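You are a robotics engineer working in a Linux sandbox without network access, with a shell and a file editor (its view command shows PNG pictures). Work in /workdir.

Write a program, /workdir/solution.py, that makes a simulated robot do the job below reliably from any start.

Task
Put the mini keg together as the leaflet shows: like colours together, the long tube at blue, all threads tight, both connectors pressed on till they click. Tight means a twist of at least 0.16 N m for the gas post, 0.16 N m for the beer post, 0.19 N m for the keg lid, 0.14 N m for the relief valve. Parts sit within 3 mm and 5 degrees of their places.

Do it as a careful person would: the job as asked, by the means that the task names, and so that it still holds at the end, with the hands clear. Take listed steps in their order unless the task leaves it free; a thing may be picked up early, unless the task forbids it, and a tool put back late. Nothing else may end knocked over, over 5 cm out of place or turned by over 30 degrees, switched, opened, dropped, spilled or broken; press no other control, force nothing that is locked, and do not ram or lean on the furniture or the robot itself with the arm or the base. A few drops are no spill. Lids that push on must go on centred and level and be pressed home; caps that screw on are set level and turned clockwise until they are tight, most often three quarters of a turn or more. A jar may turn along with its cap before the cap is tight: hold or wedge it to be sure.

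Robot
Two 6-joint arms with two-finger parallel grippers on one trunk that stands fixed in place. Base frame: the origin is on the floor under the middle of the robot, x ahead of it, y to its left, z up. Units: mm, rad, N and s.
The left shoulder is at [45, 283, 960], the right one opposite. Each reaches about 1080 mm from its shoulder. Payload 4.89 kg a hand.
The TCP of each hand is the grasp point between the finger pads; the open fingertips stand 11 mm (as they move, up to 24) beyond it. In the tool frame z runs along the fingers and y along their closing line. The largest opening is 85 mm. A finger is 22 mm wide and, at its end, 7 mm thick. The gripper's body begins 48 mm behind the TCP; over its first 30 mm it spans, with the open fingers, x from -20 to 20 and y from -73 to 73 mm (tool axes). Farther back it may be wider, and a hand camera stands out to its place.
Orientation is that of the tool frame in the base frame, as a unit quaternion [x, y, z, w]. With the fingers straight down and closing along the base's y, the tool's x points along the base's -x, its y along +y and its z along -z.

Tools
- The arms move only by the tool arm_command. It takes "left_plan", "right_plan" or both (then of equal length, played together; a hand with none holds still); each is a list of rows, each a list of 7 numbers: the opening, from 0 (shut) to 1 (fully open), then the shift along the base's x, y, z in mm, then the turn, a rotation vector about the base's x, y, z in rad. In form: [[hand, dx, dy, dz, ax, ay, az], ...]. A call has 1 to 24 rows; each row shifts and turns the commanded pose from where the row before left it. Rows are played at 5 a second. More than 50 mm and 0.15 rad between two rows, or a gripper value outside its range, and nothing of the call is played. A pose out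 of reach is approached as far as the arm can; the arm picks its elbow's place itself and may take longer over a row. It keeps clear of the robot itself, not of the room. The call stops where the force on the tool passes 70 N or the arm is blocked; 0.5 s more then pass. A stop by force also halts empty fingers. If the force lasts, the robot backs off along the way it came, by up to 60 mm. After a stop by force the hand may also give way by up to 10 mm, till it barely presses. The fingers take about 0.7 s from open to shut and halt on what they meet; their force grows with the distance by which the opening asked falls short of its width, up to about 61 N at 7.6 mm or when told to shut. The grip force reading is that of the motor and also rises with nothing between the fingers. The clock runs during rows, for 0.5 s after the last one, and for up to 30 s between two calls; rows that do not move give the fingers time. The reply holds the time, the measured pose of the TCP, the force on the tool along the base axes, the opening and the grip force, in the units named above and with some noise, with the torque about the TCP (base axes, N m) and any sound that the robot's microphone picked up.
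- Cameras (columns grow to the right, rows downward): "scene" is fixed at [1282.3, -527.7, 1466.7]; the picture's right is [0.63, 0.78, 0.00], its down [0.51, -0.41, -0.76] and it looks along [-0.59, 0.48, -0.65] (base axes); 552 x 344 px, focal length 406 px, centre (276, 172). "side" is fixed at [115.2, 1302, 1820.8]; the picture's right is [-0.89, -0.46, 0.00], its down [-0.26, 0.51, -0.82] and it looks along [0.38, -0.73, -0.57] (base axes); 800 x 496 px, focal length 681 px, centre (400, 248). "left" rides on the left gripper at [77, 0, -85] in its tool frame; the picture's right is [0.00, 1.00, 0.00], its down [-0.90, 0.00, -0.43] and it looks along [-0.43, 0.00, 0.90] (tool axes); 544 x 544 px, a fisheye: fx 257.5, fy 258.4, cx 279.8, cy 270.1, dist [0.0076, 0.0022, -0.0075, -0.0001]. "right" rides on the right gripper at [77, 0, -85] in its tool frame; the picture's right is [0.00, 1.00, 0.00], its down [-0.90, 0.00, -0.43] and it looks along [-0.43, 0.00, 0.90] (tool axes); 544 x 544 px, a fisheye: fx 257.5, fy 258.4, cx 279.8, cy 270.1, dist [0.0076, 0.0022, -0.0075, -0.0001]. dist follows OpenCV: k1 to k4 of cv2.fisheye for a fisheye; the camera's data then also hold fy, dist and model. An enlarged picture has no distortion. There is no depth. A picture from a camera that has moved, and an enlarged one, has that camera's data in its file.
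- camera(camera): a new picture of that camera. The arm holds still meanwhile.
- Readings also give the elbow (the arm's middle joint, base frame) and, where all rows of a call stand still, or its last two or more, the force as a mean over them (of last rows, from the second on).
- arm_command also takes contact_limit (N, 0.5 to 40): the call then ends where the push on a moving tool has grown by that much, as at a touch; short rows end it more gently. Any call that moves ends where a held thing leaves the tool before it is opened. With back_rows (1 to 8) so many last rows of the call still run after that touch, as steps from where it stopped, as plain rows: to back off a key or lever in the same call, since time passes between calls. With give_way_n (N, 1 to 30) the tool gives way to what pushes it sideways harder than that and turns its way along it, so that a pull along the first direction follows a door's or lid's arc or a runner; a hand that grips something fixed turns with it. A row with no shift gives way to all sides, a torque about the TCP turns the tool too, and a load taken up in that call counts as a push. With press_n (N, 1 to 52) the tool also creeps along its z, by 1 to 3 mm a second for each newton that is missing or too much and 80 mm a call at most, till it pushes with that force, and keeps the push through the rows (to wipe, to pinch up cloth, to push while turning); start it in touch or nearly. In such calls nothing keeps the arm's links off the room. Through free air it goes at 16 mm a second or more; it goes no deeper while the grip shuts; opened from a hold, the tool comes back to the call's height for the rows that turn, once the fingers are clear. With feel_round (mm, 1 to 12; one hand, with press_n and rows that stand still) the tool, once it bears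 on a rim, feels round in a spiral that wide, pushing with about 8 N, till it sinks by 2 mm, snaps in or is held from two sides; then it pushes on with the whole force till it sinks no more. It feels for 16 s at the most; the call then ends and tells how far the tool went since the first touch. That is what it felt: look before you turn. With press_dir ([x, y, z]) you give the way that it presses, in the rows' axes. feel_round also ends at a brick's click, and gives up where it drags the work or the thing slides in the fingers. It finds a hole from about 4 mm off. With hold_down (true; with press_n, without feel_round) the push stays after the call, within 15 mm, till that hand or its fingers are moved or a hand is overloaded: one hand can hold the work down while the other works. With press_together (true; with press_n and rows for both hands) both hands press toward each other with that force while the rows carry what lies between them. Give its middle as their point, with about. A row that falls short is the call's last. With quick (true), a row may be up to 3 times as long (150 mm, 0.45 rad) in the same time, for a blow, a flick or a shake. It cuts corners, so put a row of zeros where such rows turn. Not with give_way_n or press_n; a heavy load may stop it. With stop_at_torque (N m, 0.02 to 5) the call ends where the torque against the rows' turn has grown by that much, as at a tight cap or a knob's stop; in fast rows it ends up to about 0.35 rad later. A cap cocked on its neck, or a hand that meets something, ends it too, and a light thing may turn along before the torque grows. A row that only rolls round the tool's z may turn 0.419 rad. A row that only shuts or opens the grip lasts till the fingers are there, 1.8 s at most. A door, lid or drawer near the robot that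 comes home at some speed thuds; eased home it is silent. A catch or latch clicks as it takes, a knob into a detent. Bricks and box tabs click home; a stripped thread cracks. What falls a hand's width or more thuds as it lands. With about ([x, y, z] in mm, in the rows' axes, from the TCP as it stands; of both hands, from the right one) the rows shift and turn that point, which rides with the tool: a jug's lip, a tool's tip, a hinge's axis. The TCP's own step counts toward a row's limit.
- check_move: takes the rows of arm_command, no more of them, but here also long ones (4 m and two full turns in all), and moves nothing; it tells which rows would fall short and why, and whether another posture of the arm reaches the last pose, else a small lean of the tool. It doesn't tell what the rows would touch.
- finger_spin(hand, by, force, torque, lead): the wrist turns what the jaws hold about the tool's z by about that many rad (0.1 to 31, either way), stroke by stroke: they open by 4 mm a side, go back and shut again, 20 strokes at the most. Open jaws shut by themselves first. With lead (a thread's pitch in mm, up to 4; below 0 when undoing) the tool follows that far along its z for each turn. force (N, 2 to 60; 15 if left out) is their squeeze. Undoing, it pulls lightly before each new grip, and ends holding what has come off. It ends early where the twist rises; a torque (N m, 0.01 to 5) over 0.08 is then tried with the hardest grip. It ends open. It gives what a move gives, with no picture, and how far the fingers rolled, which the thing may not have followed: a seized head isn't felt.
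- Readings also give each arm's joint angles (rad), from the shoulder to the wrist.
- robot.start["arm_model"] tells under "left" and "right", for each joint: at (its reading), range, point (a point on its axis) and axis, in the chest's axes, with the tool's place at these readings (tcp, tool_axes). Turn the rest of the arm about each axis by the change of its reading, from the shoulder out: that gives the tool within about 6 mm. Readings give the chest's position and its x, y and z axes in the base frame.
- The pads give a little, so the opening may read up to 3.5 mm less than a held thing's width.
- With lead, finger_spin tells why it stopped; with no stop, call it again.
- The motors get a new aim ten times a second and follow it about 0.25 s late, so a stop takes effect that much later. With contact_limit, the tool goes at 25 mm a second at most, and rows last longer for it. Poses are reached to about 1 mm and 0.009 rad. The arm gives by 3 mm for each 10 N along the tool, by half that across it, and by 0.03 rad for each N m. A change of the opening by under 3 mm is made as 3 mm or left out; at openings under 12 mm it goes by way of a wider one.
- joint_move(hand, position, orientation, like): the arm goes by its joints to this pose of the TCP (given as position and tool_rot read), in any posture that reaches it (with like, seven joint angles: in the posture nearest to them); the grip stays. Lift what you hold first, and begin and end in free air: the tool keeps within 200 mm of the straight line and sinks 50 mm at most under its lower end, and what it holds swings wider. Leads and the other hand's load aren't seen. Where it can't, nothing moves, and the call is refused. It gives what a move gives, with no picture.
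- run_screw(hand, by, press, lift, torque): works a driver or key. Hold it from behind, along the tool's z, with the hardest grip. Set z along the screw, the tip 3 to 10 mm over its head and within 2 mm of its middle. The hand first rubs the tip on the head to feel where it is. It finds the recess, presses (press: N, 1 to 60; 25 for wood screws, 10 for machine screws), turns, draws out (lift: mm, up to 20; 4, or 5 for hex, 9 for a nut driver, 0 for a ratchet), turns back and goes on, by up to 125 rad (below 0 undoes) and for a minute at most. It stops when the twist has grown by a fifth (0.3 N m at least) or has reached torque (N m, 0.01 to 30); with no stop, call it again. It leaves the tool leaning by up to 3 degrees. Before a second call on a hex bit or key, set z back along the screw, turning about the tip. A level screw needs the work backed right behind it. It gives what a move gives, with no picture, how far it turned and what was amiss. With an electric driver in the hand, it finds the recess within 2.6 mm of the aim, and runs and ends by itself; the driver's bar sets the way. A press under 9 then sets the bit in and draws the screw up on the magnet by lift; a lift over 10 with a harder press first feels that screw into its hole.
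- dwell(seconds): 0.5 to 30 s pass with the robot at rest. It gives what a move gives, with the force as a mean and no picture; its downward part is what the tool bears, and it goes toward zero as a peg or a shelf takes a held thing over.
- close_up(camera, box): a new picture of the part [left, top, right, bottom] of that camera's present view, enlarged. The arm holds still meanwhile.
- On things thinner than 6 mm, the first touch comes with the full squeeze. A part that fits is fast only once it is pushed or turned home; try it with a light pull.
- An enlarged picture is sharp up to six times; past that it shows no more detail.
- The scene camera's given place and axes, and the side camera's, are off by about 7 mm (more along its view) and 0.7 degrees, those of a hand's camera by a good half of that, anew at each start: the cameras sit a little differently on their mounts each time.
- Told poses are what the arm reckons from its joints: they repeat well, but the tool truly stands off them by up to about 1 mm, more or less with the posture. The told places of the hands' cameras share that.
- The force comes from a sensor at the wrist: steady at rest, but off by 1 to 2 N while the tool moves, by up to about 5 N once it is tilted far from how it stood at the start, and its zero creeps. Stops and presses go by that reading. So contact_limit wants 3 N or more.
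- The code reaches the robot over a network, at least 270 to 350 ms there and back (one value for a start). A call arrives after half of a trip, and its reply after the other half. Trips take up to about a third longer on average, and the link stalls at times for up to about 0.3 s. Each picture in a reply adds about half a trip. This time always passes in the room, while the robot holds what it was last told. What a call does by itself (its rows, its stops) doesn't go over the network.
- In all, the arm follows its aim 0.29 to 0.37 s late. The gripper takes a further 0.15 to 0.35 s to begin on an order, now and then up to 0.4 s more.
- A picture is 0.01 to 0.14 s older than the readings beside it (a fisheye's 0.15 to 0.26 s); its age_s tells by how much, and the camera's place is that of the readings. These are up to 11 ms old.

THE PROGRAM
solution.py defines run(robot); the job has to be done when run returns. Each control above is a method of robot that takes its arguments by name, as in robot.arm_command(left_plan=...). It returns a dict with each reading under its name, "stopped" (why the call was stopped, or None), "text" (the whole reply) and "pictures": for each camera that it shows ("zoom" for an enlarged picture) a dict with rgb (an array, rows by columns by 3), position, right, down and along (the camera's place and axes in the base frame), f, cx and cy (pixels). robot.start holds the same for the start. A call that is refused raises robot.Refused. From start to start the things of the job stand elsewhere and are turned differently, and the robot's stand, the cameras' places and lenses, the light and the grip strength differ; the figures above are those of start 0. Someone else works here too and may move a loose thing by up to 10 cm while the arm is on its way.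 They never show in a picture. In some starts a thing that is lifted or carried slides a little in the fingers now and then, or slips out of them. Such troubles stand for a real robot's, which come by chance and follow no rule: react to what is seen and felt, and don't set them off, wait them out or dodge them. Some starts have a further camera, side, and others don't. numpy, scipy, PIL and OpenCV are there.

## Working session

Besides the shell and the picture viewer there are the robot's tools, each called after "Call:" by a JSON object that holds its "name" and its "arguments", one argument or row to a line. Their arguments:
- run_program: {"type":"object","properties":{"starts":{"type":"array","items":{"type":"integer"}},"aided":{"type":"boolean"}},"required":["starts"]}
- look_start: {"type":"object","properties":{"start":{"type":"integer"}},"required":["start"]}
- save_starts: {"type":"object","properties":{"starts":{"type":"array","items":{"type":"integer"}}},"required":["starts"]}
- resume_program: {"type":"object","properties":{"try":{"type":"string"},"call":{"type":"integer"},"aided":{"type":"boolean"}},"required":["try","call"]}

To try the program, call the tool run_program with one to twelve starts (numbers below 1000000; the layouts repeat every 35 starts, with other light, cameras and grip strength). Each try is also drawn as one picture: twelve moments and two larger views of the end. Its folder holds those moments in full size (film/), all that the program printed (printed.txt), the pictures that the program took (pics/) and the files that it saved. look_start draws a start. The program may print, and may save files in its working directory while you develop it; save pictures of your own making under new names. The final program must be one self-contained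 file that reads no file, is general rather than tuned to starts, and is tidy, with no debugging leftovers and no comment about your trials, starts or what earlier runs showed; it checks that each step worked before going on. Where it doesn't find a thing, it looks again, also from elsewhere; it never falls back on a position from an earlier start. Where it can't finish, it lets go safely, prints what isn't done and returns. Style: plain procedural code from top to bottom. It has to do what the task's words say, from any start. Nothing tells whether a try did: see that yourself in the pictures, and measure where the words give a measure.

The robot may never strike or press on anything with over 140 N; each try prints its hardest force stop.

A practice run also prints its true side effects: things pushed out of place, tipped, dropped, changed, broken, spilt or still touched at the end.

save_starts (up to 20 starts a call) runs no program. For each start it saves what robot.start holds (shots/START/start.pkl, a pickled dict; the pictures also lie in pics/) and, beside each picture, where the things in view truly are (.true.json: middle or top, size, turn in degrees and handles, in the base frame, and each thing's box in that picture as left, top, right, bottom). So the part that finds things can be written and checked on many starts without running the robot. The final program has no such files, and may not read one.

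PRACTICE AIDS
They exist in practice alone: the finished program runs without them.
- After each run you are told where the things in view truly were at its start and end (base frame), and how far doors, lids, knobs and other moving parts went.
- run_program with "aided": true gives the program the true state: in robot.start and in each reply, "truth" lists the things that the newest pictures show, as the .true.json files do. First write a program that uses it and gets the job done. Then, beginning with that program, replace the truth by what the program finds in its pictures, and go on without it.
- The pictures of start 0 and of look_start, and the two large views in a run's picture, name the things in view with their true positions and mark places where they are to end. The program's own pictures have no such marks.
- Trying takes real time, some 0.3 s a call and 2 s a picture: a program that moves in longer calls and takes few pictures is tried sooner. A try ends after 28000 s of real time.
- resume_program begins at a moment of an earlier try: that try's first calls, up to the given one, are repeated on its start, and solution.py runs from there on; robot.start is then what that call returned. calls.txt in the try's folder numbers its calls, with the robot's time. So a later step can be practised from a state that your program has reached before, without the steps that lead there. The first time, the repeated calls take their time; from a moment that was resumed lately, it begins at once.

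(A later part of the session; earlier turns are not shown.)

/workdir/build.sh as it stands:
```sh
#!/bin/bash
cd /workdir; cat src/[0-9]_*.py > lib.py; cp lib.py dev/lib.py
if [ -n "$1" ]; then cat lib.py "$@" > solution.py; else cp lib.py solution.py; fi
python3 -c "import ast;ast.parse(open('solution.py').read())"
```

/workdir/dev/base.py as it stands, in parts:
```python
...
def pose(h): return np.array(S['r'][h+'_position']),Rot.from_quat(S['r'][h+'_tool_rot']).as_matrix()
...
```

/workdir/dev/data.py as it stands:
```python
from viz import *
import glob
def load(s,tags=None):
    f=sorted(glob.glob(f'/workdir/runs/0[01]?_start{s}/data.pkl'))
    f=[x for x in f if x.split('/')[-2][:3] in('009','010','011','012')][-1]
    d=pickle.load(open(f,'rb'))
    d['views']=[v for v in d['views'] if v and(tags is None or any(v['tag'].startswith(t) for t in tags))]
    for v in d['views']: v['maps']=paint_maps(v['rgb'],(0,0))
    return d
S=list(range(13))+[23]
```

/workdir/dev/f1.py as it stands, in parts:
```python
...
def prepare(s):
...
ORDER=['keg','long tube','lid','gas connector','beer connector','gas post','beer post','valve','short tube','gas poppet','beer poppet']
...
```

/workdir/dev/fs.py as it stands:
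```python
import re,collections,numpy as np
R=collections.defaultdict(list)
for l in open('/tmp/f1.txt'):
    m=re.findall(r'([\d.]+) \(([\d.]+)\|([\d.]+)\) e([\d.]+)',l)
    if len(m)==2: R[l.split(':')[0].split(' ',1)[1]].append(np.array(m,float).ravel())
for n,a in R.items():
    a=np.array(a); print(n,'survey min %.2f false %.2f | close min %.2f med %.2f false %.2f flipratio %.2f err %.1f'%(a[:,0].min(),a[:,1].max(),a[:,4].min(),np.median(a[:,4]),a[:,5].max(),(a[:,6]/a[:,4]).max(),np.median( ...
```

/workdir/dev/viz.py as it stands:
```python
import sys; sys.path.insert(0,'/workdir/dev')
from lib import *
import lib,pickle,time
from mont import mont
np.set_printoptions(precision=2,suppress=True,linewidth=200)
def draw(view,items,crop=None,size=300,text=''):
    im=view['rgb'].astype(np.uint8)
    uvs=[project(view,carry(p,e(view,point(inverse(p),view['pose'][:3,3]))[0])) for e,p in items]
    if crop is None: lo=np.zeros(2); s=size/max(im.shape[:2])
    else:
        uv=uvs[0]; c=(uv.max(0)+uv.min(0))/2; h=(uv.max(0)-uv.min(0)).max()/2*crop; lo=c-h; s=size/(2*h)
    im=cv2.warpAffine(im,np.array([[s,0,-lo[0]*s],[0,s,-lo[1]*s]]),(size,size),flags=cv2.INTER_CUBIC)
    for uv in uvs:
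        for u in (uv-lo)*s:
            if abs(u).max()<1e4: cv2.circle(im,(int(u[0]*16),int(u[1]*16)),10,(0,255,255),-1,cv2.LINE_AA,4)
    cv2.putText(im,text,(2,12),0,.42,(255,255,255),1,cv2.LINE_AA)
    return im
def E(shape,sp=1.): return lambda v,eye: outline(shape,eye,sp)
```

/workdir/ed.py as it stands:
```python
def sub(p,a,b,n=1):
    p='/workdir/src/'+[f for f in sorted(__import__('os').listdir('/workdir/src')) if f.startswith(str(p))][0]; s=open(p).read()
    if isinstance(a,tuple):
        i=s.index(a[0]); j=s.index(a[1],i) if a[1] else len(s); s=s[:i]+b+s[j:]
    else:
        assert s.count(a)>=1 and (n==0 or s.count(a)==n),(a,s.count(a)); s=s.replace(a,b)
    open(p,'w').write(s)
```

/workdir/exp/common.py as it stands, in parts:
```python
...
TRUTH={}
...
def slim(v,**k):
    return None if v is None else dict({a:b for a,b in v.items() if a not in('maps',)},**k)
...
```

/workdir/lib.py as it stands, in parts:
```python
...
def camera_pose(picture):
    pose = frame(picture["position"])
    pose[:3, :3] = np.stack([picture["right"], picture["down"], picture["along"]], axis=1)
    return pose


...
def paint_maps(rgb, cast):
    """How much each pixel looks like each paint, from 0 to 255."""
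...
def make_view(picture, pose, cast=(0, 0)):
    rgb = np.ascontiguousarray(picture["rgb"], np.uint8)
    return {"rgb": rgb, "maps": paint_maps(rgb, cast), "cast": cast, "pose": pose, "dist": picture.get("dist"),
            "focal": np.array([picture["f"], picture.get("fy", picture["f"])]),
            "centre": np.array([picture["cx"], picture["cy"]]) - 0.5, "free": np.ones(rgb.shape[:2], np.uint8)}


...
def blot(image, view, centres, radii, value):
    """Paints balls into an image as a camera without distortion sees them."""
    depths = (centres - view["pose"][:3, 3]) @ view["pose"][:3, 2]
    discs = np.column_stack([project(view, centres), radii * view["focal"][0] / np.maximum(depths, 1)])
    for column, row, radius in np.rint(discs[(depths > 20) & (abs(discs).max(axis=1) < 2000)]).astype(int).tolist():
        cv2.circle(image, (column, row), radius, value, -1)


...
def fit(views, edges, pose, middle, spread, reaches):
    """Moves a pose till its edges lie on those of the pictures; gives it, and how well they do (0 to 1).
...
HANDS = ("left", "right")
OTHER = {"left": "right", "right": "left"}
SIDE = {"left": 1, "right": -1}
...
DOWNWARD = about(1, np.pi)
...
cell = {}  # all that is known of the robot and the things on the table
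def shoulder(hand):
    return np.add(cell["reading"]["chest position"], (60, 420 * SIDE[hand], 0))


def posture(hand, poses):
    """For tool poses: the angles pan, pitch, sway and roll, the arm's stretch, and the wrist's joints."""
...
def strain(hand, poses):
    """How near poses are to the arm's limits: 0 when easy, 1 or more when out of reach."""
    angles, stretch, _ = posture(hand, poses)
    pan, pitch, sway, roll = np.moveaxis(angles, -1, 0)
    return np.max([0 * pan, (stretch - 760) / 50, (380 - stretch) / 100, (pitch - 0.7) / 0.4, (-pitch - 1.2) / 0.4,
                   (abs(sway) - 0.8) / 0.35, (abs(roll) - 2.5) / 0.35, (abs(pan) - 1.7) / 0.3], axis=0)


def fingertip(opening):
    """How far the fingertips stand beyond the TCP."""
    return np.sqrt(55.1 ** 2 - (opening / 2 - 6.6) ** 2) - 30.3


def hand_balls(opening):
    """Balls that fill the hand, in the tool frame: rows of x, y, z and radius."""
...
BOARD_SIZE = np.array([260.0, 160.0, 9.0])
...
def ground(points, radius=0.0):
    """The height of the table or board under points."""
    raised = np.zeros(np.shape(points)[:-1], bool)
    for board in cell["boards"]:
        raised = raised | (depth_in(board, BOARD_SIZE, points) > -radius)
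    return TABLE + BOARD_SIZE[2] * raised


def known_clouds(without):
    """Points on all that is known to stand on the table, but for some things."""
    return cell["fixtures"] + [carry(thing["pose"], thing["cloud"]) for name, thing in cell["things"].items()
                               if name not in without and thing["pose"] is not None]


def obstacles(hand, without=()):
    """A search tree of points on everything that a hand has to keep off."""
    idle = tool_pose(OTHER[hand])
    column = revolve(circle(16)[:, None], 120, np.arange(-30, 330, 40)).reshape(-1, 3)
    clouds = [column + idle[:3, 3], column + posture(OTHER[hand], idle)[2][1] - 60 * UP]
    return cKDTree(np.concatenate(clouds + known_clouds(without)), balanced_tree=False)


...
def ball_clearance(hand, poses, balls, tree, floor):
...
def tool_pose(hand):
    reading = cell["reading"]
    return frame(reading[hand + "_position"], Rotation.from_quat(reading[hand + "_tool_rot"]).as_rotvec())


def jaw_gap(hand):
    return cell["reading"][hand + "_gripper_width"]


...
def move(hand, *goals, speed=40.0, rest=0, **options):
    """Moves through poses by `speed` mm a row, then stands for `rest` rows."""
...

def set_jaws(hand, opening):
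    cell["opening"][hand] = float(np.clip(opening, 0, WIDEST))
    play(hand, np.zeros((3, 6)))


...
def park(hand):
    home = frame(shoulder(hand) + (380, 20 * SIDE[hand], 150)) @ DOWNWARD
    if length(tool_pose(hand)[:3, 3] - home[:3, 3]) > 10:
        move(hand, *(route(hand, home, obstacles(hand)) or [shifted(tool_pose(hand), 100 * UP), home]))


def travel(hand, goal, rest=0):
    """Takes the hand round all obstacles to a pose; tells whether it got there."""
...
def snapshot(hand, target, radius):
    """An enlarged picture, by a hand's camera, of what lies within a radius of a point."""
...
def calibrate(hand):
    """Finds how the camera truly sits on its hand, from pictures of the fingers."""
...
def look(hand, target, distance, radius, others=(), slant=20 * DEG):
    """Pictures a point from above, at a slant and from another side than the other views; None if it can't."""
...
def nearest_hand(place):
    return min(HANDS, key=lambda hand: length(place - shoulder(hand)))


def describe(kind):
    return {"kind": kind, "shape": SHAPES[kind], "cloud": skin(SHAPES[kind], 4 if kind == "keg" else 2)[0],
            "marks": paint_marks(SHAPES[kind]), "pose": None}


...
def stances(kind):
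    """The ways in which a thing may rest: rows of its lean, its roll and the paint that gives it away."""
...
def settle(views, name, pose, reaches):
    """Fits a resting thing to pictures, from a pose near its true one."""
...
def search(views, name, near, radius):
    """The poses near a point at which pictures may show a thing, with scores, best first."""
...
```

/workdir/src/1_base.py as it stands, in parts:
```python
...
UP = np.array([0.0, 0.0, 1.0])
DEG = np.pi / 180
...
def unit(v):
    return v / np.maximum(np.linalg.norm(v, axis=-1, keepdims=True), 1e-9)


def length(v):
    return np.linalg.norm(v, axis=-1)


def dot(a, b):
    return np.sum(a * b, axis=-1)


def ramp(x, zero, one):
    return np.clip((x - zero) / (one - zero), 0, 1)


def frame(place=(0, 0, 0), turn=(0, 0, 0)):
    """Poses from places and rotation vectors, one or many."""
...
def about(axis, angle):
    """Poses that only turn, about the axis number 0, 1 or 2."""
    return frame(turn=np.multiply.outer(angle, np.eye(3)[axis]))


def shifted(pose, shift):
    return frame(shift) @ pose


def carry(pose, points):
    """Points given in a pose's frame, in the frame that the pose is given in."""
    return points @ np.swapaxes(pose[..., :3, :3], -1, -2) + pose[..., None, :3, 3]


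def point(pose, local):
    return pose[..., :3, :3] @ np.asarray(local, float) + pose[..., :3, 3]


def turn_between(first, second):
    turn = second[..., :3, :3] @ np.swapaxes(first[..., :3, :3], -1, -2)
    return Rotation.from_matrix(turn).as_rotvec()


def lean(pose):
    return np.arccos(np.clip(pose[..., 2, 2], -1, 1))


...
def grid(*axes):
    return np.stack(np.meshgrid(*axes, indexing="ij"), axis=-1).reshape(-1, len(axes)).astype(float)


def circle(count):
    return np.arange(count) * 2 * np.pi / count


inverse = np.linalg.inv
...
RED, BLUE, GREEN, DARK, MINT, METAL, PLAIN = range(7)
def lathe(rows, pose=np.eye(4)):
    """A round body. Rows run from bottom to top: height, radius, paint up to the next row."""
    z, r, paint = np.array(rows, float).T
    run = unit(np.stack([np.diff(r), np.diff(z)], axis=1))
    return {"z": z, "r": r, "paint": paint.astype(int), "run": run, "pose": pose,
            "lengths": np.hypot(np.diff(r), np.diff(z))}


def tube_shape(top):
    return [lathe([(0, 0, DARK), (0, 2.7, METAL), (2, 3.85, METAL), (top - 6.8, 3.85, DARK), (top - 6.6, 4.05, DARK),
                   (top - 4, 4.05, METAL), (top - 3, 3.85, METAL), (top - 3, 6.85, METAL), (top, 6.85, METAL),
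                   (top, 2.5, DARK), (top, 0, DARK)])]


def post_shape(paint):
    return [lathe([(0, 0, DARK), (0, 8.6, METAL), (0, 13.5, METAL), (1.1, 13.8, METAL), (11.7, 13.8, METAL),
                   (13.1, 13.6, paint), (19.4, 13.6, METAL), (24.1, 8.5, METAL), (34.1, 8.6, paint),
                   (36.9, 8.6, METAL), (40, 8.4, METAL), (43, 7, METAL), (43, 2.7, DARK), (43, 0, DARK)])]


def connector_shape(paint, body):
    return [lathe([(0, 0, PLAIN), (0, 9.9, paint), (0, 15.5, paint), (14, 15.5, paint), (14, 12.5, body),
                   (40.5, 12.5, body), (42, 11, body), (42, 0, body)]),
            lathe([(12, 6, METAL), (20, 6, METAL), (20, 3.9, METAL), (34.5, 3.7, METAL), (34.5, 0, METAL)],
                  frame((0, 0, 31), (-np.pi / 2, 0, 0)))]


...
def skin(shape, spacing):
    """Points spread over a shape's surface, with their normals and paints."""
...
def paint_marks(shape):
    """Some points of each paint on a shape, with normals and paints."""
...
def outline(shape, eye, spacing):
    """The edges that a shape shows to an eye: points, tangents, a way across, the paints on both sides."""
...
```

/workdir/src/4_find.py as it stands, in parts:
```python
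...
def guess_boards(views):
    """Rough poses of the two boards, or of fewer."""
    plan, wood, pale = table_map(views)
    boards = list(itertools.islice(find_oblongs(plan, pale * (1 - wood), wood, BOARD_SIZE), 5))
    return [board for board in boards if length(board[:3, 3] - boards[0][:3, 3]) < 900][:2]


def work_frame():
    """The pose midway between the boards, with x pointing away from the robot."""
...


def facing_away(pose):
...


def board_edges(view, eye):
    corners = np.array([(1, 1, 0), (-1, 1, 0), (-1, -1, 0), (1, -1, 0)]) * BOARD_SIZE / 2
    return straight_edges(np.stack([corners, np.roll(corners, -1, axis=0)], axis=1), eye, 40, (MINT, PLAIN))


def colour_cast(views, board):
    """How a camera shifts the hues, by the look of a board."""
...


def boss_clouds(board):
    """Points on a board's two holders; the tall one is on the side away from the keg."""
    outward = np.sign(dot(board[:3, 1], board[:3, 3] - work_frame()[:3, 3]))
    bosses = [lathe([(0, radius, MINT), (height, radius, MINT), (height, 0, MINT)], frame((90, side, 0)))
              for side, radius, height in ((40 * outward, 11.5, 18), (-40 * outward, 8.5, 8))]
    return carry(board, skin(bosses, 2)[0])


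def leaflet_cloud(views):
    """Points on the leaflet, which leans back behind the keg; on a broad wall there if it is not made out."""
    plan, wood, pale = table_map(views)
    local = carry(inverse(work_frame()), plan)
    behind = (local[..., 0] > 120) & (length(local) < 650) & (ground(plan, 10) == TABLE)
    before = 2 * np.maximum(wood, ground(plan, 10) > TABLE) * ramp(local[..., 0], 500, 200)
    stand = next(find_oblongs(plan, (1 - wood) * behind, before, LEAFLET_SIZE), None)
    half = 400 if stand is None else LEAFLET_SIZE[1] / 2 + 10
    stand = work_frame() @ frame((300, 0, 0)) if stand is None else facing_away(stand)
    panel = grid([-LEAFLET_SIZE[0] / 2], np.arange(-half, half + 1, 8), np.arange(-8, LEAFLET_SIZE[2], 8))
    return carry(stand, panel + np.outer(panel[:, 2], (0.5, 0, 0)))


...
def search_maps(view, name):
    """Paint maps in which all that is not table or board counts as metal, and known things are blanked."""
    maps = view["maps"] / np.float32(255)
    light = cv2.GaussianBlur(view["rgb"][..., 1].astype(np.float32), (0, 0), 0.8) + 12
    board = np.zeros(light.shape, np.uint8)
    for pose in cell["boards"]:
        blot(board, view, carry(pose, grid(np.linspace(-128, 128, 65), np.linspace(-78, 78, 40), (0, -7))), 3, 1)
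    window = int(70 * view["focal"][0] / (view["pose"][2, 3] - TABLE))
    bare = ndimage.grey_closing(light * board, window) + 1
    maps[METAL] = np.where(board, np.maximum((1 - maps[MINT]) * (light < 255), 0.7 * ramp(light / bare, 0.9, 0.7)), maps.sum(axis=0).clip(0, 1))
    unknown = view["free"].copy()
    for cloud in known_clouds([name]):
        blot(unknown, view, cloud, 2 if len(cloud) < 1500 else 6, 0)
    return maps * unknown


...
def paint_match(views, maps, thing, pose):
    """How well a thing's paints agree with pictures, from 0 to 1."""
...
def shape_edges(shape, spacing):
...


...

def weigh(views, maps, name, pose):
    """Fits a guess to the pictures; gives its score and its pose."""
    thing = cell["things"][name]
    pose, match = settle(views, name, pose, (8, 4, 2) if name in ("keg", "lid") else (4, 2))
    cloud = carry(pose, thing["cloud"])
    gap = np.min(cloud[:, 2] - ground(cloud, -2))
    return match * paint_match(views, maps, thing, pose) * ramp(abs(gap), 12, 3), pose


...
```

```bash
cd /workdir
python3 - <<'E'
from ed import sub
sub(1,('PLATE = 140.0','def inside'),'''def poppet_shape():
    return [lathe([(0, 0, METAL), (0, 0.8, METAL), (2.6, 2.1, METAL), (5.3, 2.1, METAL), (5.3, 4.7, METAL),
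                   (21.2, 4.7, DARK), (23.2, 4.8, METAL), (26.5, 1.8, METAL), (29.5, 1.8, METAL), (29.5, 0, METAL)])]


def lid_shape():
    return [lathe([(0, 0, PLAIN), (0, 25, METAL), (0, 28.9, PLAIN), (17.3, 28.7, PLAIN), (19, 27.8, PLAIN),
                   (20, 26.2, PLAIN), (20, 4.8, METAL), (29, 4.8, METAL), (30, 4, METAL), (30, 0, METAL)])]


def valve_shape():
    return [lathe([(0, 0, DARK), (0, 5.2, PLAIN), (0, 8, PLAIN), (12.3, 8, GREEN), (12.3, 12.5, GREEN),
                   (24, 12.6, GREEN), (25.2, 11.9, GREEN), (26, 10.6, GREEN), (26, 0, GREEN)])]


def keg_shape():
    stubs = [lathe([(0, 16.4, paint), (0, 8.8, PLAIN), (14, 8.8, METAL), (14, 4, DARK), (14, 0, DARK)], frame(port))
             for paint, port in ((RED, GAS_PORT), (BLUE, BEER_PORT))]
    return [lathe([(0, 87, PLAIN), (PLATE - 12.4, 84.3, PLAIN), (PLATE, 75.7, METAL), (PLATE, 0, METAL)]),
            lathe([(0, 25, METAL), (14, 25, METAL), (14, 21.7, PLAIN), (14, 0, PLAIN)], frame(NECK))] + stubs


# In the leaflet's order: shape, port, height of the seat over the port, and depth from the seat's mouth.
PARTS = {
    "short tube": (tube_shape(43), GAS_PORT, -26, 40),
    "long tube": (tube_shape(141), BEER_PORT, -124, 138),
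    "gas poppet": (poppet_shape(), GAS_PORT, 11.7, 5.3),
    "beer poppet": (poppet_shape(), BEER_PORT, 11.7, 5.3),
    "gas post": (post_shape(RED), GAS_PORT, 0.5, 41),
    "beer post": (post_shape(BLUE), BEER_PORT, 0.5, 41),
    "lid": (lid_shape(), NECK, 0.5, 14),
    "valve": (valve_shape(), NECK, 20.5, 10),
    "gas connector": (connector_shape(RED, METAL), GAS_PORT, 22, 22),
    "beer connector": (connector_shape(BLUE, DARK), BEER_PORT, 22, 22),
}


''')
sub(1,'''RED, BLUE, GREEN, DARK, MINT, METAL, PLAIN = range(7)
''','''RED, BLUE, GREEN, DARK, MINT, METAL, PLAIN = range(7)
PLATE = 140.0
GAS_PORT, BEER_PORT, NECK = np.array([(-46, -36, PLATE), (46, -36, PLATE), (0, 28, PLATE)])
''')
sub(3,('def describe(','    cell.update(robot'),'''def describe(name, shape, pose=None):
    cloud = np.concatenate([skin([body], 5 if body["r"].max() > 50 else 2)[0] for body in shape])
    return {"kind": name.split()[-1], "shape": shape, "cloud": cloud, "marks": paint_marks(shape), "pose": pose}


def set_up(robot):
    things = {name: describe(name, part[0]) for name, part in PARTS.items()}
    things["keg"] = describe("keg", keg_shape())
''')
sub(3,'''                             grid((-3, 3), [half + 7],''','''                             grid((-10.9, 10.9), (half, half + 6.6), [tip], [0]),
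                             grid((-3, 3), [half + 7],''')
sub(3,'''    blot(view["free"], view, carry(tool, balls[:, :3]), balls[:, 3] + 0.5, 0)
''','''    blot(view["free"], view, carry(tool, balls[:, :3]), balls[:, 3] + 0.5, 0)
    view["beside fingers"] = view["free"].copy()
    if cell["held"]:
        thing = cell["things"][cell["held"]]
        blot(view["free"], view, carry(tool @ thing["grip"], thing["cloud"]), 1.5, 0)
''')
sub(4,('def stances(','def search_maps'),'''def stances(name):
    """The ways in which a thing may rest: rows of its lean, its roll and the paint that gives it away."""
    paint = RED if name.startswith("gas") else BLUE
    return {"keg": [(0, 0, RED), (0, 0, BLUE)],
            "tube": [(0, 0, DARK), (87, 0, METAL), (180, 0, METAL)],
            "poppet": [(tilt, 0, METAL) for tilt in (0, 60, 90, 180)],
            "post": [(tilt, 0, paint) for tilt in (0, 90, 110)],
            "lid": [(0, 0, METAL)],
            "valve": [(tilt, 0, GREEN) for tilt in (0, 90, 180)],
            "connector": [(0, 0, paint), (180, 0, paint)] + [(tilt, roll, paint) for tilt in (85, 105) for roll in (-20, 200)],
            }[cell["things"][name]["kind"]]


''')
sub(4,'stances(thing["kind"])','stances(name)')
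sub(4,'("poppet", "short tube")','("poppet", "tube")')
E
cat > src/5_plan.py <<'E'


# ---------------------------------------------------------------- planning grips

# Where the jaws may bear on a part: from and to which distance under its top, and its width there.
GRIP_ZONES = {"tube": [(7.5, 40, 7.7)], "poppet": [(6.5, 24, 9.4)], "post": [(24, 42, 27.4), (2.5, 18.5, 17)],
              "lid": [(13, 29, 57.8)], "valve": [(2, 13, 25.2), (14.5, 25.5, 16)],
              "connector": [(28.5, 41.5, 31), (2, 27, 25)]}
# How far into its seat a part has to be before the jaws may let it go.
LEAST_DEPTH = {"short tube": 13, "long tube": 105, "gas poppet": 4, "beer poppet": 4, "gas post": 38, "beer post": 38,
               "lid": 13, "valve": 9, "gas connector": 18, "beer connector": 18}
GRIP_TILTS = np.array([0, 15, 30, 45, 55, 62, 70, 80, 90, 105, 120, 135, 150, -15, -30, -45, -60, -75, -90, -105, -120, -135]) * DEG
PAD_HALF, PAD_LENGTH = 10.9, 37.0


def grips(name):
    """Ways to hold a part: its pose in the tool frame, the jaws' gap, the tool's tilt to it and a price."""
    thing = cell["things"][name]
    top = thing["shape"][0]["z"].max()
    body = skin(thing["shape"][:1], 1.5)[0]
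    found = []
    for (upper, lower, width), tilt, reach in itertools.product(GRIP_ZONES[thing["kind"]], GRIP_TILTS, (2.9, 3.8, 5.5, 8, 10.9)):
        tip = fingertip(width)
        turn = about(1, np.pi - tilt)
        deeper = turn[:3, 0] * (-1 if tilt >= 0 else 1)
        heights = np.arange(top - lower - 12, top - upper + 12)
        poses = frame(tip * UP + deeper * (PAD_HALF * abs(np.cos(tilt)) - reach) - np.outer(heights, turn[:3, 2])) @ turn
        x, _, z = np.moveaxis(carry(poses, np.outer(np.arange(top - lower, top - upper, 0.5), UP)), -1, 0)
        firmness = np.clip(np.min([PAD_HALF - abs(x), tip - z, z - tip + PAD_LENGTH], axis=0), 0, 4).sum(axis=1) / 2
        x, _, z = np.moveaxis(carry(poses, body[abs(body[:, 1]) > width / 2 + 0.6]), -1, 0)
        firmness[np.any((abs(x) < PAD_HALF + 1.8) & (z < tip + 1.8), axis=1)] = 0
        good = np.flatnonzero(firmness >= max(6, min(0.7 * firmness.max(), 32)))
        for index in np.unique(good[[0, len(good) // 2, -1]]) if len(good) else ():
            found.append({"pose": poses[index], "width": width, "tilt": tilt, "price": 25 / min(firmness[index], 45)})
    return found


def wide_opening(width):
    return max(width + 10, 19)


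def hand_gaps(hand, poses, width, tree):
    """The gaps that a hand leaves, open or shut, to things and to the ground; none where it can't reach."""
    gaps = np.full((2, len(poses)), -1.0)
    balls = np.concatenate([hand_balls(width), hand_balls(wide_opening(width))[:-5]])
    centres = carry(poses, balls[:, :3])
    gaps[1] = np.min(centres[..., 2] - balls[:, 3] - ground(centres, balls[:, 3] + 1), axis=1)
    usable = (gaps[1] > 0) & (strain(hand, poses) < 1)
    if usable.any():
        gaps[0, usable] = ball_clearance(hand, poses[usable], balls, tree, False)
    return gaps


def cheapest(hand, poses, width, tree, rise):
    """Of tool poses, the one that is safest to open or shut the jaws at and rise from: its price and itself."""
    gap, _ = hand_gaps(hand, poses, width, tree)
    effort = np.maximum(strain(hand, poses), strain(hand, shifted(poses, rise * UP)))
    prices = 4 / np.clip(gap, 0.1, 12) + effort ** 2 + 0.05 * abs(posture(hand, poses)[0][:, 1:]).sum(axis=1)
    prices[(gap < 0.7) | (effort >= 1)] = np.inf
    return prices.min(), poses[prices.argmin()]


def levelled(pose):
    """A pose turned about its own axis till its y is level."""
    return pose @ about(2, np.arctan2(pose[2, 1], pose[2, 0]))


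def picks(hand, name, pose, choices):
    """The grips with which a hand can take a part that lies at a pose: price, tool pose and grip, best first."""
    barbs = [carry(pose, skin([body], 2)[0]) for body in cell["things"][name]["shape"][1:]]
    tree = cKDTree(np.concatenate([obstacles(hand, [name]).data] + barbs), balanced_tree=False)
    rolls = levelled(pose) @ about(2, circle(24))
    found = []
    for grip in choices:
        price, tool = cheapest(hand, rolls @ inverse(grip["pose"]), grip["width"], tree, 50)
        if price < np.inf:
            found.append((price + grip["price"] + 0.3 * abs(tool[2, 1]) + 0.3 * (np.pi - lean(tool)), tool, grip))
    return sorted(found, key=lambda option: option[0])


def seat_pose(name, rise=0.0):
    _, port, height, _ = PARTS[name]
    return cell["things"]["keg"]["pose"] @ frame(port + (height + rise) * UP)


def setting(hand, name, grip, tree):
    """The best way to set a part on its seat with a grip: the price, and the tool's pose with the part home."""
    short = PARTS[name][3] - LEAST_DEPTH[name]
    poses = seat_pose(name, short) @ about(2, circle(36)) @ inverse(grip["pose"])
    price, tool = cheapest(hand, poses, grip["width"], tree, LEAST_DEPTH[name] + 25)
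    return price + 0.5 * abs(grip["tilt"]) + 2 * (grip["tilt"] < 0), shifted(tool, -short * UP)


def direct_plans(hand, name, pose):
    """The picks after which a part can go straight to its seat: price, tool pose and grip, best first."""
    tree = obstacles(hand, [name])
    choices = [grip for grip in cell["things"][name]["grips"] if -20 * DEG < grip["tilt"] < 85 * DEG]
    found = [(price + setting(hand, name, grip, tree)[0], tool, grip) for price, tool, grip in picks(hand, name, pose, choices)]
    return sorted((option for option in found if option[0] < np.inf), key=lambda option: option[0])


def free_spots(hand, name):
    """Roomy places on the boards within easy reach of a hand, best first."""
    spots = np.concatenate([carry(board, grid(np.arange(-90, 61, 15), np.arange(-40, 41, 20), [0])) for board in cell["boards"]])
    others = np.concatenate(known_clouds([name]))
    room = cKDTree(others[:, :2]).query(spots[:, :2])[0]
    keg_room = length((spots - cell["things"]["keg"]["pose"][:3, 3])[:, :2])
    prices = 0.4 * np.maximum(length(spots - shoulder(hand)) - 760, 0) - np.minimum(room, 90) - 0.2 * np.minimum(keg_room, 280)
    for _ in range(4):
        best = np.argmin(np.where(room > 30, prices, np.inf))
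        yield spots[best]
        prices[length(spots - spots[best]) < 40] = np.inf


def lay_downs(hand, name, grip, spot):
    """Ways to put a held part down on a spot, upright or else lying: price and tool pose, best first."""
    thing = cell["things"][name]
    tree = obstacles(hand, [name])
    stands = thing["kind"] not in ("tube", "poppet") and abs(grip["tilt"]) < 72 * DEG
    tool_lean = grip["tilt"] if stands else grip["tilt"] - np.copysign(np.pi / 2, grip["tilt"])
    tools = about(2, circle(24)) @ DOWNWARD @ about(1, tool_lean)
    clouds = carry(tools @ grip["pose"], thing["cloud"])
    tools = frame(spot - np.column_stack([clouds[..., :2].mean(axis=1), clouds[..., 2].min(axis=1) - 0.5])) @ tools
    outward = unit((spot - shoulder(hand)) * (1, 1, 0))
    found = [(cheapest(hand, tool[None], grip["width"], tree, 50)[0] + (not stands) * 2
              + dot((tool @ grip["pose"])[:3, 2], outward), tool) for tool in tools]
    return sorted((option for option in found if option[0] < np.inf), key=lambda option: option[0])


def staging(hand, name, grip):
    """A tool pose at which to put a part down so that it can be taken afresh for its seat, or None."""
    for spot in free_spots(hand, name):
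        for _, tool in lay_downs(hand, name, grip, spot)[:6:2]:
            if any(direct_plans(other, name, shifted(tool @ grip["pose"], -0.5 * UP)) for other in (hand, OTHER[hand])):
                return tool
    return None


def plan_pick(name):
    """How to take a part: hand, tool pose, grip, and whether it can then go straight to its seat; or None."""
    thing = cell["things"][name]
    if "grips" not in thing:
        thing["grips"] = grips(name)
    near = nearest_hand(thing["pose"][:3, 3])
    direct = [(price, hand, tool, grip) for hand in (near, OTHER[near])
              for price, tool, grip in direct_plans(hand, name, thing["pose"])[:1]]
    best = min(direct, key=lambda option: option[0], default=(np.inf,))
    if best[0] > 9:
        for hand in (near, OTHER[near]):
            tried = set()
            for price, tool, grip in picks(hand, name, thing["pose"], thing["grips"]):
                if grip["tilt"] not in tried and price + 5 < best[0]:
                    tried.add(grip["tilt"])
                    if staging(hand, name, dict(grip, pose=inverse(tool) @ thing["pose"])) is not None:
                        return hand, tool, grip, False
    return (*best[1:], True) if direct else None
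E
./build.sh; cd dev; grep leaflet /tmp/f1.txt | sed 's/leaflet//;s/\.[0-9]*//g'| xargs; grep -E "BAD|NONE|Error" /tmp/f1.txt; python3 fs.py
```

```text
0 [ -92 -227] [-131 211] 1 [-100 -225] [-115 214] 2 [-110 -209] [-95 230] 3 [-105 -212] [-98 227] 4 [-127 -213] [-104 226] 5 [-124 -214] [-101 224]
0 short tube: 0.15 (0.15|0.14) e401.1 t92 az0 BAD || 0.25 (0.03|0.00) e1.6 t0 az0 4s
1 beer connector: 0.26 (0.09|0.00) e12.5 t1 az141 BAD || 0.32 (0.00|0.00) e1.5 t0 az141 5s
1 short tube: 0.13 (0.13|0.11) e398.8 t85 az0 BAD || 0.23 (0.14|0.00) e0.8 t0 az0 4s
2 long tube: 0.07 (0.07|0.06) e21.8 t180 az0 BAD || 0.23 (0.03|0.02) e1.1 t0 az0 3s
2 beer connector: 0.25 (0.07|0.00) e9.5 t1 az-1 BAD || 0.29 (0.00|0.00) e1.1 t0 az-1 5s
2 gas poppet: 0.05 (0.05|0.00) e238.2 t18 az-175 BAD || 0.19 (0.14|0.00) e0.7 t0 az-98 4s
2 beer poppet: 0.08 (0.08|0.00) e351.6 t11 az-103 BAD || 0.27 (0.05|0.00) e1.5 t0 az-168 4s
3 long tube: 0.10 (0.06|0.05) e6.3 t1 az0 BAD || 0.22 (0.02|0.01) e1.0 t0 az0 3s
3 short tube: 0.14 (0.13|0.00) e1.5 t0 az0 || 0.21 (0.21|0.19) e101.2 t95 az0 BAD 3s
4 long tube: 0.08 (0.08|0.00) e205.0 t0 az0 BAD || 0.21 (0.10|0.00) e0.2 t0 az0 3s
4 gas poppet: 0.06 (0.06|0.00) e139.1 t28 az-162 BAD || 0.26 (0.05|0.00) e1.2 t0 az-173 4s
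keg survey min 0.23 false 0.06 | close min 0.27 med 0.30 false 0.16 flipratio 0.00 err 0.9
long tube survey min 0.07 false 0.09 | close min 0.21 med 0.22 false 0.10 flipratio 0.09 err 1.1
lid survey min 0.19 false 0.11 | close min 0.20 med 0.22 false 0.13 flipratio 0.00 err 1.1
gas connector survey min 0.22 false 0.09 | close min 0.15 med 0.23 false 0.02 flipratio 0.00 err 1.1
beer connector survey min 0.21 false 0.09 | close min 0.27 med 0.32 false 0.03 flipratio 0.09 err 1.2
gas post survey min 0.18 false 0.00 | close min 0.33 med 0.34 false 0.00 flipratio 0.09 err 0.8
beer post survey min 0.30 false 0.00 | close min 0.36 med 0.38 false 0.00 flipratio 0.09 err 1.4
valve survey min 0.31 false 0.02 | close min 0.29 med 0.45 false 0.00 flipratio 0.00 err 0.8
short tube survey min 0.13 false 0.15 | close min 0.21 med 0.24 false 0.21 flipratio 0.90 err 1.1
gas poppet survey min 0.05 false 0.07 | close min 0.19 med 0.23 false 0.14 flipratio 0.00 err 1.0
beer poppet survey min 0.08 false 0.16 | close min 0.21 med 0.27 false 0.16 flipratio 0.00 err 1.4
```

```bash
cd /workdir/dev; pkill -f f1.py; cat > p0.py <<'E'
from f1 import *
def one(s):
    d,G,gas=prepare(s); T=d['truth']
    for n in ORDER:
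        V=[v for v in d['views'] if T.get(v['tag']) is T[n]]
        F=search(V,n,np.array(T[n]['centre']),100 if n=='keg' else 30); cell['things'][n]['pose']=settle(V,n,F[0][1],(1,.6))[0]
    return s,({n:cell['things'][n]['pose'] for n in ORDER},cell['boards'],cell['fixtures'],{k:v for k,v in d['start'].items()})
if __name__=='__main__':
    import multiprocessing as mp; cv2.setNumThreads(1)
    pickle.dump(dict(mp.Pool(2).map(one,S)),open('poses.pkl','wb'))
E
cat > p1.py <<'E'
from data import *
import types
P=pickle.load(open('poses.pkl','rb'))
def setup(s):
    poses,b,f,st=P[s]; set_up(types.SimpleNamespace(start=st)); cell.update(boards=b,fixtures=f)
    for h in HANDS: st[h+'_position']=shoulder(h)+(380,20*SIDE[h],150)
    for n in poses: cell['things'][n]['pose']=poses[n]
def mount(n):
    k=cell['things']['keg']; rel=inverse(k['pose'])@seat_pose(n)
    cell['things']['keg']=describe('keg',k['shape']+[dict(b,pose=rel@b['pose']) for b in PARTS[n][0]],k['pose']); cell['things'][n]['pose']=None
def one(s):
    setup(s); out=[]
    for n in PARTS:
        t0=time.time(); r=plan_pick(n)
        if r is None: out.append(f'{n}: NONE')
        else:
            h,tool,g,direct=r; pr=direct_plans(h,n,cell['things'][n]['pose'])
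            out.append(f"{n[0]}{n.split()[-1][:3]}:{h[0]}{g['tilt']/DEG:.0f}/{g['width']:.0f} {pr[0][0] if pr else 99:.1f}{'' if direct else ' STAGE'} {time.time()-t0:.0f}s")
        mount(n)
    return f'{s} '+' | '.join(out)
if __name__=='__main__':
    import multiprocessing as mp; cv2.setNumThreads(1)
    for o in mp.Pool(2).imap(one,[int(a) for a in sys.argv[1:]] or S): print(o,flush=True)
E
export OMP_NUM_THREADS=1 OPENBLAS_NUM_THREADS=1; time python3 p0.py; time timeout 350 python3 p1.py 0 2
```

```text
0 stub:l30/8 4.1 2s | ltub:r30/8 2.7 4s | gpop:l80/9 5.1 2s | beer poppet: NONE | gpos:l62/27 2.8 2s | bpos:l70/17 3.3 3s | llid:l0/58 2.1 3s | vval:r-120/16 99.0 STAGE 4s | gcon:l55/31 3.5 4s | bcon:r70/31 4.4 2s
2 stub:l80/8 4.4 1s | ltub:r30/8 2.7 5s | gpop:r45/9 5.0 1s | bpop:r55/9 6.9 1s | gpos:l55/27 2.7 3s | bpos:r55/27 2.9 4s | llid:l0/58 2.1 2s | vval:r0/25 1.7 9s | gcon:l55/31 3.5 3s | bcon:l80/31 4.6 2s
real	1m45.888s
user	3m0.652s
sys	0m1.050s

real	0m32.020s
user	0m56.975s
sys	0m0.125s
```

```bash
cd /workdir; python3 - <<'E'
from ed import sub
sub(5,'''    direct = [(price, hand, tool, grip) for''','''    direct = [(price + 2.5 * (hand != near), hand, tool, grip) for''')
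sub(4,'''    unknown = view["free"].copy()
''','''    unknown = view["free"].copy()
    rims = np.concatenate([carry(pose, board_edges(view, UP, 200)[0]) for pose in cell["boards"]])
    blot(maps[METAL], view, np.concatenate([rims, rims - BOARD_SIZE[2] * UP]), 1.3, 0.25)
''')
sub(4,'def board_edges(view, eye):','def board_edges(view, eye, count=40):')
sub(4,'eye, 40, (MINT, PLAIN))','eye, count, (MINT, PLAIN))')
sub(4,'''    cloud = carry(pose, thing["cloud"])
    gap = np.min(cloud[:, 2] - ground(cloud, -2))
    return match * paint_match(views, maps, thing, pose) * ramp(abs(gap), 12, 3), pose
''','''    return match * paint_match(views, maps, thing, pose) * ramp(abs(ground_gap(name, pose)), 12, 3), pose
''')
sub(4,'''def weigh(''','''def ground_gap(name, pose):
    cloud = carry(pose, cell["things"][name]["cloud"])
    return np.min(cloud[:, 2] - ground(cloud, -2.5))


def weigh(''')
open('/workdir/src/4_find.py','a').write('''

def heart(name, pose):
    """The point of a thing to aim a camera at."""
    top = cell["things"][name]["shape"][0]["z"].max()
    return point(pose, (top if name == "keg" else max(top / 2, top - 30)) * UP)


def inspect(name, pose):
    """Looks closely, from two sides, where a thing should be; keeps its pose if it is there."""
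    thing = cell["things"][name]
    radius = {"keg": 85, "long tube": 60}.get(name, 50)
    for _ in range(2):
        target, views = heart(name, pose), []
        for _ in range(2):
            views += look_with_any_hand(target, 200, radius, views)
        thing["pose"] = pose
        found = search(views, name, target, 1.3 * radius) if len(views) == 2 else []
        thing["pose"] = None
        if not found or found[0][0] < 0.07:
            return False
        pose, match = settle(views, name, found[0][1], (1.5, 0.7))
        print("  inspect", name, [round(f[0], 2) for f in found[:3]], round(match, 2), heart(name, pose), round(ground_gap(name, pose), 1))  # DEBUG
        if length(heart(name, pose) - target) < 0.6 * radius:
            if found[0][0] + match > 0.38:
                thing["pose"] = shifted(pose, -np.clip(ground_gap(name, pose), -3, 3) * (name != "keg") * UP)
            break
    return thing["pose"] is not None


def look_with_any_hand(target, distance, radius, others=(), slant=20 * DEG):
    """A list of one view of a point, or of none."""
    near = nearest_hand(target)
    for hand in [cell["holder"]] if cell["held"] else [near, OTHER[near]]:
        view = look(hand, target, distance, radius, others, slant)
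        if view:
            return [view]
    return []


def survey(centre, spacing):
    """Wide views of the table round a point."""
    views = []
    for corner in np.array([(-0.8, -1, 0), (-0.8, 1, 0), (1, 1, 0), (1, -1, 0)]):
        views += look_with_any_hand(centre + spacing * work_frame()[:3, :3] @ corner, 340, 165, slant=12 * DEG)
    return views


def find_in(views, name, near, radius):
    """Checks the likeliest places at which wide views show a thing."""
    found = search(views, name, near, radius) if views else []
    cell["things"][name]["pose"] = None
    return any(inspect(name, pose) for score, pose in found[:4] if score > 0.03)


def find_again(name, pose):
    """Finds a thing where it was last, else near there, else anywhere on the table."""
    near = heart(name, pose)
    if inspect(name, pose):
        return True
    views = look_with_any_hand(near, 340, 165, slant=12 * DEG)
    if find_in(views + look_with_any_hand(near, 340, 165, views), name, near, 200):
        return True
    return find_anywhere(name, near)


def find_anywhere(name, near):
    centres = sorted(carry(work_frame(), grid([0], (-340, 0, 340), [0])), key=lambda centre: length(centre - near))
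    return any(find_in(survey(centre, 115), name, centre, 330) for centre in centres)


def find_boards():
    """Finds the two boards in the first pictures, else in further ones; gives those pictures."""
    views = [make_view(picture, camera_pose(picture)) for picture in cell["robot"].start["pictures"].values()]
    cell["boards"] = guess_boards(views)
    for hand, swing in itertools.product(HANDS, (0, 0.7)):
        if len(cell["boards"]) == 2:
            break
        lookout = frame(shoulder(hand), swing * SIDE[hand] * UP) @ frame((480, 0, 220)) @ DOWNWARD @ about(1, -0.3)
        if travel(hand, lookout, rest=2):
            for camera in (hand, "scene"):
                picture = cell["robot"].camera(camera=camera)["pictures"][camera]
                views.append(make_view(picture, camera_pose(picture)))
            cell["boards"] = guess_boards(views)
    return views


def find_everything():
    """Finds boards, leaflet, keg and parts; tells whether the work can begin."""
    first_views = find_boards()
    if len(cell["boards"]) < 2:
        return False
    cell["fixtures"] = [leaflet_cloud([]), carry(work_frame(), grid(*[np.arange(-200, 201, 20)] * 2, [150]))]
    surveys = []
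    for number, board in enumerate(cell["boards"]):
        views = survey(board[:3, 3], 95)
        for hand in {view["hand"] for view in views}:
            cell["cast"][hand] = colour_cast([view for view in views if view["hand"] == hand], board)
        for view in views:
            view.update(cast=cell["cast"][view["hand"]], maps=paint_maps(view["rgb"], cell["cast"][view["hand"]]))
        spread = np.array([20, 20, 1e-3, 1e-5, 1e-5, 0.1])
        cell["boards"][number] = facing_away(fit(views, board_edges, board, np.zeros(3), spread, (30, 20, 10, 5, 2.5, 1.5))[0])
        surveys.append(views)
    cell["fixtures"] = [boss_clouds(board) for board in cell["boards"]] + [leaflet_cloud(first_views + sum(surveys, []))]

    middle = point(work_frame(), PLATE * UP)
    if not (find_in(look_with_any_hand(middle, 340, 170), "keg", middle, 300) or find_anywhere("keg", middle)):
        return False
    blue = [sum(search_maps(view, None)[BLUE].mean() for view in views) for views in surveys]
    gas_side, beer_side = np.argsort(blue)
    holder = boss_poses(cell["boards"][beer_side])[0]
    cell["fixtures"].append(carry(holder, skin([boss(11.5, 35)], 2)[0]))
    inspect("long tube", holder)
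    for side, names in ((beer_side, ("beer connector", "beer post", "valve", "beer poppet")),
                        (gas_side, ("gas connector", "gas post", "lid", "short tube", "gas poppet"))):
        for name in names:
            find_in(surveys[side], name, cell["boards"][side][:3, 3], 290)
    for name in reversed(PARTS):
        if cell["things"][name]["pose"] is None:
            find_anywhere(name, middle)
    return True
''')
sub(4,('def boss_clouds','def leaflet_cloud'),'''def boss(radius, height, pose=np.eye(4)):
    return lathe([(0, radius, MINT), (height, radius, MINT), (height, 0, MINT)], pose)


def boss_poses(board):
    """Where a board's holders stand: the tube's on the side away from the keg, then the poppet's."""
    outward = np.sign(dot(board[:3, 1], board[:3, 3] - work_frame()[:3, 3]))
    return board @ frame([(90, 40 * outward, 0), (90, -40 * outward, 0)])


def boss_clouds(board):
    for_tube, for_poppet = boss_poses(board)
    return skin([boss(11.5, 18, for_tube), boss(8.5, 8, for_poppet)], 2)[0]


''')
sub(3,'''def set_jaws(''','''def creep(hand, goal, tolerance=0.3):
    """Goes to a near pose and corrects what the arm leaves over."""
    for _ in range(4):
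        move(hand, goal, speed=15, rest=1)
        if length(tool_pose(hand)[:3, 3] - goal[:3, 3]) < tolerance:
            break


def set_jaws(''')
E
cat > src/6_handle.py <<'E'


# ---------------------------------------------------------------- taking and putting down

def standoff(hand, tool, opening):
    """A pose near a grip from which the open hand can go straight in, and to which it can back out."""
    back = -tool[:3, 2]
    ways = unit(np.array([back, UP, back + UP, back * (1, 1, 0.2)]))
    paths = frame(ways[:, None] * np.arange(3, 46, 3)[:, None]) @ tool
    gaps = ball_clearance(hand, paths, hand_balls(opening), obstacles(hand), False)
    return paths[np.argmax(np.minimum(gaps.min(axis=1), 2.5) + 0.03 * gaps[:, -1] - 5 * (strain(hand, paths[:, -1]) > 1)), -1]


def still_there(hand, name):
    """A last look before the jaws go round a part; follows a small shift."""
    thing = cell["things"][name]
    target = heart(name, thing["pose"])
    view = snapshot(hand, target, 42)
    spread = np.array([1, 1, 1, 0.01, 0.01, 0.01])
    pose, match = fit([view], shape_edges(thing["shape"], 1), thing["pose"], heart(name, np.eye(4)), spread, (3, 1.5, 0.7))
    paint = paint_match([view], [search_maps(view, name)], thing, pose)
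    print("  still there", name, round(match, 2), round(paint, 2), heart(name, pose) - target)  # DEBUG
    return match > 0.15


def holds(hand, width):
    return width - 4 < jaw_gap(hand) < width + 2.5


def take(hand, name, tool, grip):
    """Grips a part and lifts it; tells whether the hand then holds it."""
    thing = cell["things"][name]
    opening = wide_opening(grip["width"])
    start = standoff(hand, tool, opening)
    cell["opening"][hand] = opening
    if not travel(hand, start, rest=2) or not still_there(hand, name):
        return False
    near = shifted(tool, 0.1 * (start[:3, 3] - tool[:3, 3]))
    if move(hand, near, speed=5, contact_limit=8):
        move(hand, start, speed=15)
        return False
    creep(hand, tool, 0.5)
    set_jaws(hand, grip["width"] - 9)
    print("  gripped", name, jaw_gap(hand), cell["reading"][hand + "_wrist_force"], tool_pose(hand)[:3, 3] - tool[:3, 3])  # DEBUG
    if not holds(hand, grip["width"]):
        set_jaws(hand, max(opening, jaw_gap(hand) + 6))
        move(hand, start, speed=15)
        return False
    thing.update(grip=inverse(tool_pose(hand)) @ thing["pose"], width=grip["width"])
    thing["grip"] = squared(thing["grip"])
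    thing["pose"] = None
    cell.update(held=name, holder=hand)
    move(hand, shifted(tool, 50 * UP), speed=10, rest=2)
    return holds(hand, grip["width"]) and measure_grip(hand, name)


def squared(grip):
    """A part's pose in the tool frame once the jaws have centred it and lined it up."""
    axis = grip[:3, 2]
    pose = frame(turn=np.cross(axis, unit(axis * (1, 0, 1)))) @ grip
    pose[:3, 3] = grip[:3, 3] * (1, 0, 1)
    return pose


def grip_tilt(grip):
    return np.arctan2(grip[0, 2], -grip[2, 2])


def measure_grip(hand, name, view=None):
    """Sees how a part sits in the jaws; tells whether it is there."""
    thing = cell["things"][name]
    tool = tool_pose(hand)
    view = view or snapshot(hand, heart(name, tool @ thing["grip"]), 40)
    view = dict(view, pose=inverse(tool) @ view["pose"], free=view["beside fingers"])

    def refit(change, freedom):
        grip = change @ thing["grip"]

        def edges(_, eye):
            points, tangents, across, paints = outline(thing["shape"], point(inverse(grip), eye), 0.7)
            return carry(grip, points), tangents @ grip[:3, :3].T, across @ grip[:3, :3].T, paints

        spread = np.array([freedom, 0.4, freedom, 0.02, 0.05 * freedom, 0.02])
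        moved, match = fit([view], edges, np.eye(4), pinch, spread, (2.5, 1.2, 0.6))
        return match, moved @ grip

    pinch = point(thing["grip"], point(inverse(thing["grip"]), (0, 0, fingertip(thing["width"]) - 5)) * UP)
    match, grip = refit(np.eye(4), 0.7)
    first = match  # DEBUG
    if match < 0.22:
        slips = grid((-4, 0, 4), [0], (-4, 0, 4), [0], (-0.2, 0, 0.2), [0])
        others = [refit(change, 2) for change in frame(pinch + slips[:, :3], slips[:, 3:]) @ frame(-pinch)]
        match, grip = max([(match + 0.04, grip)] + others, key=lambda found: found[0])
    print("  in hand", name, round(first, 2), round(match, 2), grip[:3, 3] - thing["grip"][:3, 3], turn_between(thing["grip"], grip) / DEG)  # DEBUG
    keep("grip " + name, view, thing["shape"], grip)  # DEBUG
    if match > 0.12:
        thing["grip"] = grip
    return match > 0.12


def held_grip(name):
    thing = cell["things"][name]
    return {"pose": thing["grip"], "width": thing["width"], "tilt": grip_tilt(thing["grip"])}


def let_go(hand):
    """Opens the jaws and backs away from what they held."""
    thing = cell["things"][cell["held"]]
    thing["pose"] = tool_pose(hand) @ thing["grip"]
    cell["held"] = None
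    set_jaws(hand, wide_opening(thing["width"]))
    move(hand, standoff(hand, tool_pose(hand), jaw_gap(hand)), speed=10)


def put_down(hand, name, tool):
    """Lowers a held part onto a board and leaves it there."""
    if not travel(hand, shifted(tool, 30 * UP)):
        return False
    move(hand, shifted(tool, 4 * UP), speed=5, contact_limit=5)
    move(hand, shifted(tool, -2 * UP), speed=0.7, contact_limit=3)
    let_go(hand)
    return True


# ---------------------------------------------------------------- fitting the parts

def tool_for_seat(name, tool, rise):
    """The tool pose, near a given one, that holds a part upright so far over its seat."""
    grip = cell["things"][name]["grip"]
    part = tool @ grip
    upright = frame(turn=unit(np.cross(part[:3, 2], UP)) * lean(part)) @ part
    upright[:3, 3] = seat_pose(name, rise)[:3, 3]
    return upright @ inverse(grip)


def sight_seat(hand, name):
    """Measures, from over a seat, where the keg stands and how the part is held; tells whether both are seen."""
    keg = cell["things"]["keg"]
    mouth = seat_pose(name, min(PARTS[name][3], 200))[:3, 3]
    views = [snapshot(hand, (mouth + heart(name, tool_pose(hand) @ cell["things"][name]["grip"])) / 2, 42),
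             snapshot(hand, heart("keg", keg["pose"]), 80)]
    spread = np.array([3, 3, 0.15, 1e-4, 1e-4, 0.03])
    pose, match = fit(views, shape_edges(keg["shape"], 1.2), keg["pose"], PARTS[name][1], spread, (4, 2, 1, 0.6))
    print("  keg", round(match, 2), point(pose, PARTS[name][1]) - point(keg["pose"], PARTS[name][1]))  # DEBUG
    [keep("seat " + name, view, keg["shape"], pose) for view in views]  # DEBUG
    if match > 0.15:
        keg["pose"] = pose
    return measure_grip(hand, name, views[0]), match > 0.15


def set_on_seat(hand, name):
    """Carries a held part over its seat, lines it up and lowers it in; tells whether it went in."""
    thing = cell["things"][name]
    depth = PARTS[name][3]
    price, home = setting(hand, name, held_grip(name), obstacles(hand))
    print("  setting", round(price, 1), grip_tilt(thing["grip"]) / DEG)  # DEBUG
    if price == np.inf or not travel(hand, shifted(home, (depth + 25) * UP)):
        return False
    move(hand, shifted(home, (depth + 7) * UP), speed=5, rest=2, contact_limit=5)
    if not all(sight_seat(hand, name)):
        return False
    home = tool_for_seat(name, home, 0)
    creep(hand, shifted(home, (depth + 2) * UP))
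    rises = np.arange(depth - LEAST_DEPTH[name], -2.1, -0.5)
    free = ball_clearance(hand, shifted(home, np.outer(rises, UP)), hand_balls(thing["width"]), obstacles(hand), False) > 1.2
    lowest = rises[max(np.argmin(np.append(free, False)) - 1, 0)]
    stopped = move(hand, shifted(home, lowest * UP), speed=1.2, contact_limit=4)
    print("  lowered", name, stopped, lowest, tool_pose(hand)[:3, 3] - home[:3, 3], cell["reading"][hand + "_wrist_force"])  # DEBUG
    return True


def mount(name, pose):
    """From now on a part counts as a piece of the keg."""
    keg = cell["things"]["keg"]
    bodies = [dict(body, pose=inverse(keg["pose"]) @ pose @ body["pose"]) for body in PARTS[name][0]]
    cell["things"]["keg"] = describe("keg", keg["shape"] + bodies, keg["pose"])
    cell["things"][name]["pose"] = None
E
cat >> exp/common.py <<'E'
KEPT=[]
def keep(tag,view,shape,pose):
    KEPT.append(dict(slim(view),tag=tag,shape=shape,fit=pose)); pickle.dump(KEPT[-1],open('keep%03d.pkl'%len(KEPT),'wb'))
def tell(robot,n):
    r=robot.camera(camera='scene'); k=TRUTH['keg']; K=frame([*k['centre'][:2],740],[0,0,k['yaw']*DEG])
    for m,t in TRUTH.items():
        if m==n or ('poppet' in n and 'poppet' in m and t['centre'][2]>800): print('  TRUE',m,point(inverse(K),t['centre']),t['tilt'],t['yaw']-k['yaw'],np.subtract(t['foot_top_z'],880),'keg',k['centre'],k['yaw'],'call',robot.n)
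def save_cell(robot):
    pickle.dump({k:v for k,v in cell.items() if k not in('robot','reading')},open('cell%04d.pkl'%robot.n,'wb'))
E
cat > exp/e1.py <<'E'
def main(robot):
    set_up(robot); t0=time.time()
    for h in HANDS: park(h); calibrate(h)
    print(find_everything(),robot.n,time.time()-t0); save_cell(robot)
    for n in list(PARTS)[:5]:
        for k in range(3):
            print(n,robot.n,round(time.time()-t0)); th=cell['things'][n]
            if not find_again(n,th['pose']): print('lost'); return
            plan=plan_pick(n)
            if plan is None: print('no plan'); return
            hand,tool,grip,direct=plan; print('  plan',hand,grip['tilt']/DEG,grip['width'],round(grip['price'],1),direct)
            if not take(hand,n,tool,grip): print('take failed'); return
            if direct: break
            put_down(hand,n,staging(hand,n,held_grip(n)))
        if not set_on_seat(hand,n): print('set failed'); return
        tell(robot,n); let_go(hand); look(hand,heart(n,seat_pose(n)),200,40,slant=45*DEG); tell(robot,n)
        if 'post' not in n: mount(n,seat_pose(n))
        save_cell(robot)
E
./build.sh exp/common.py exp/e1.py
```

```text
(no output)
```

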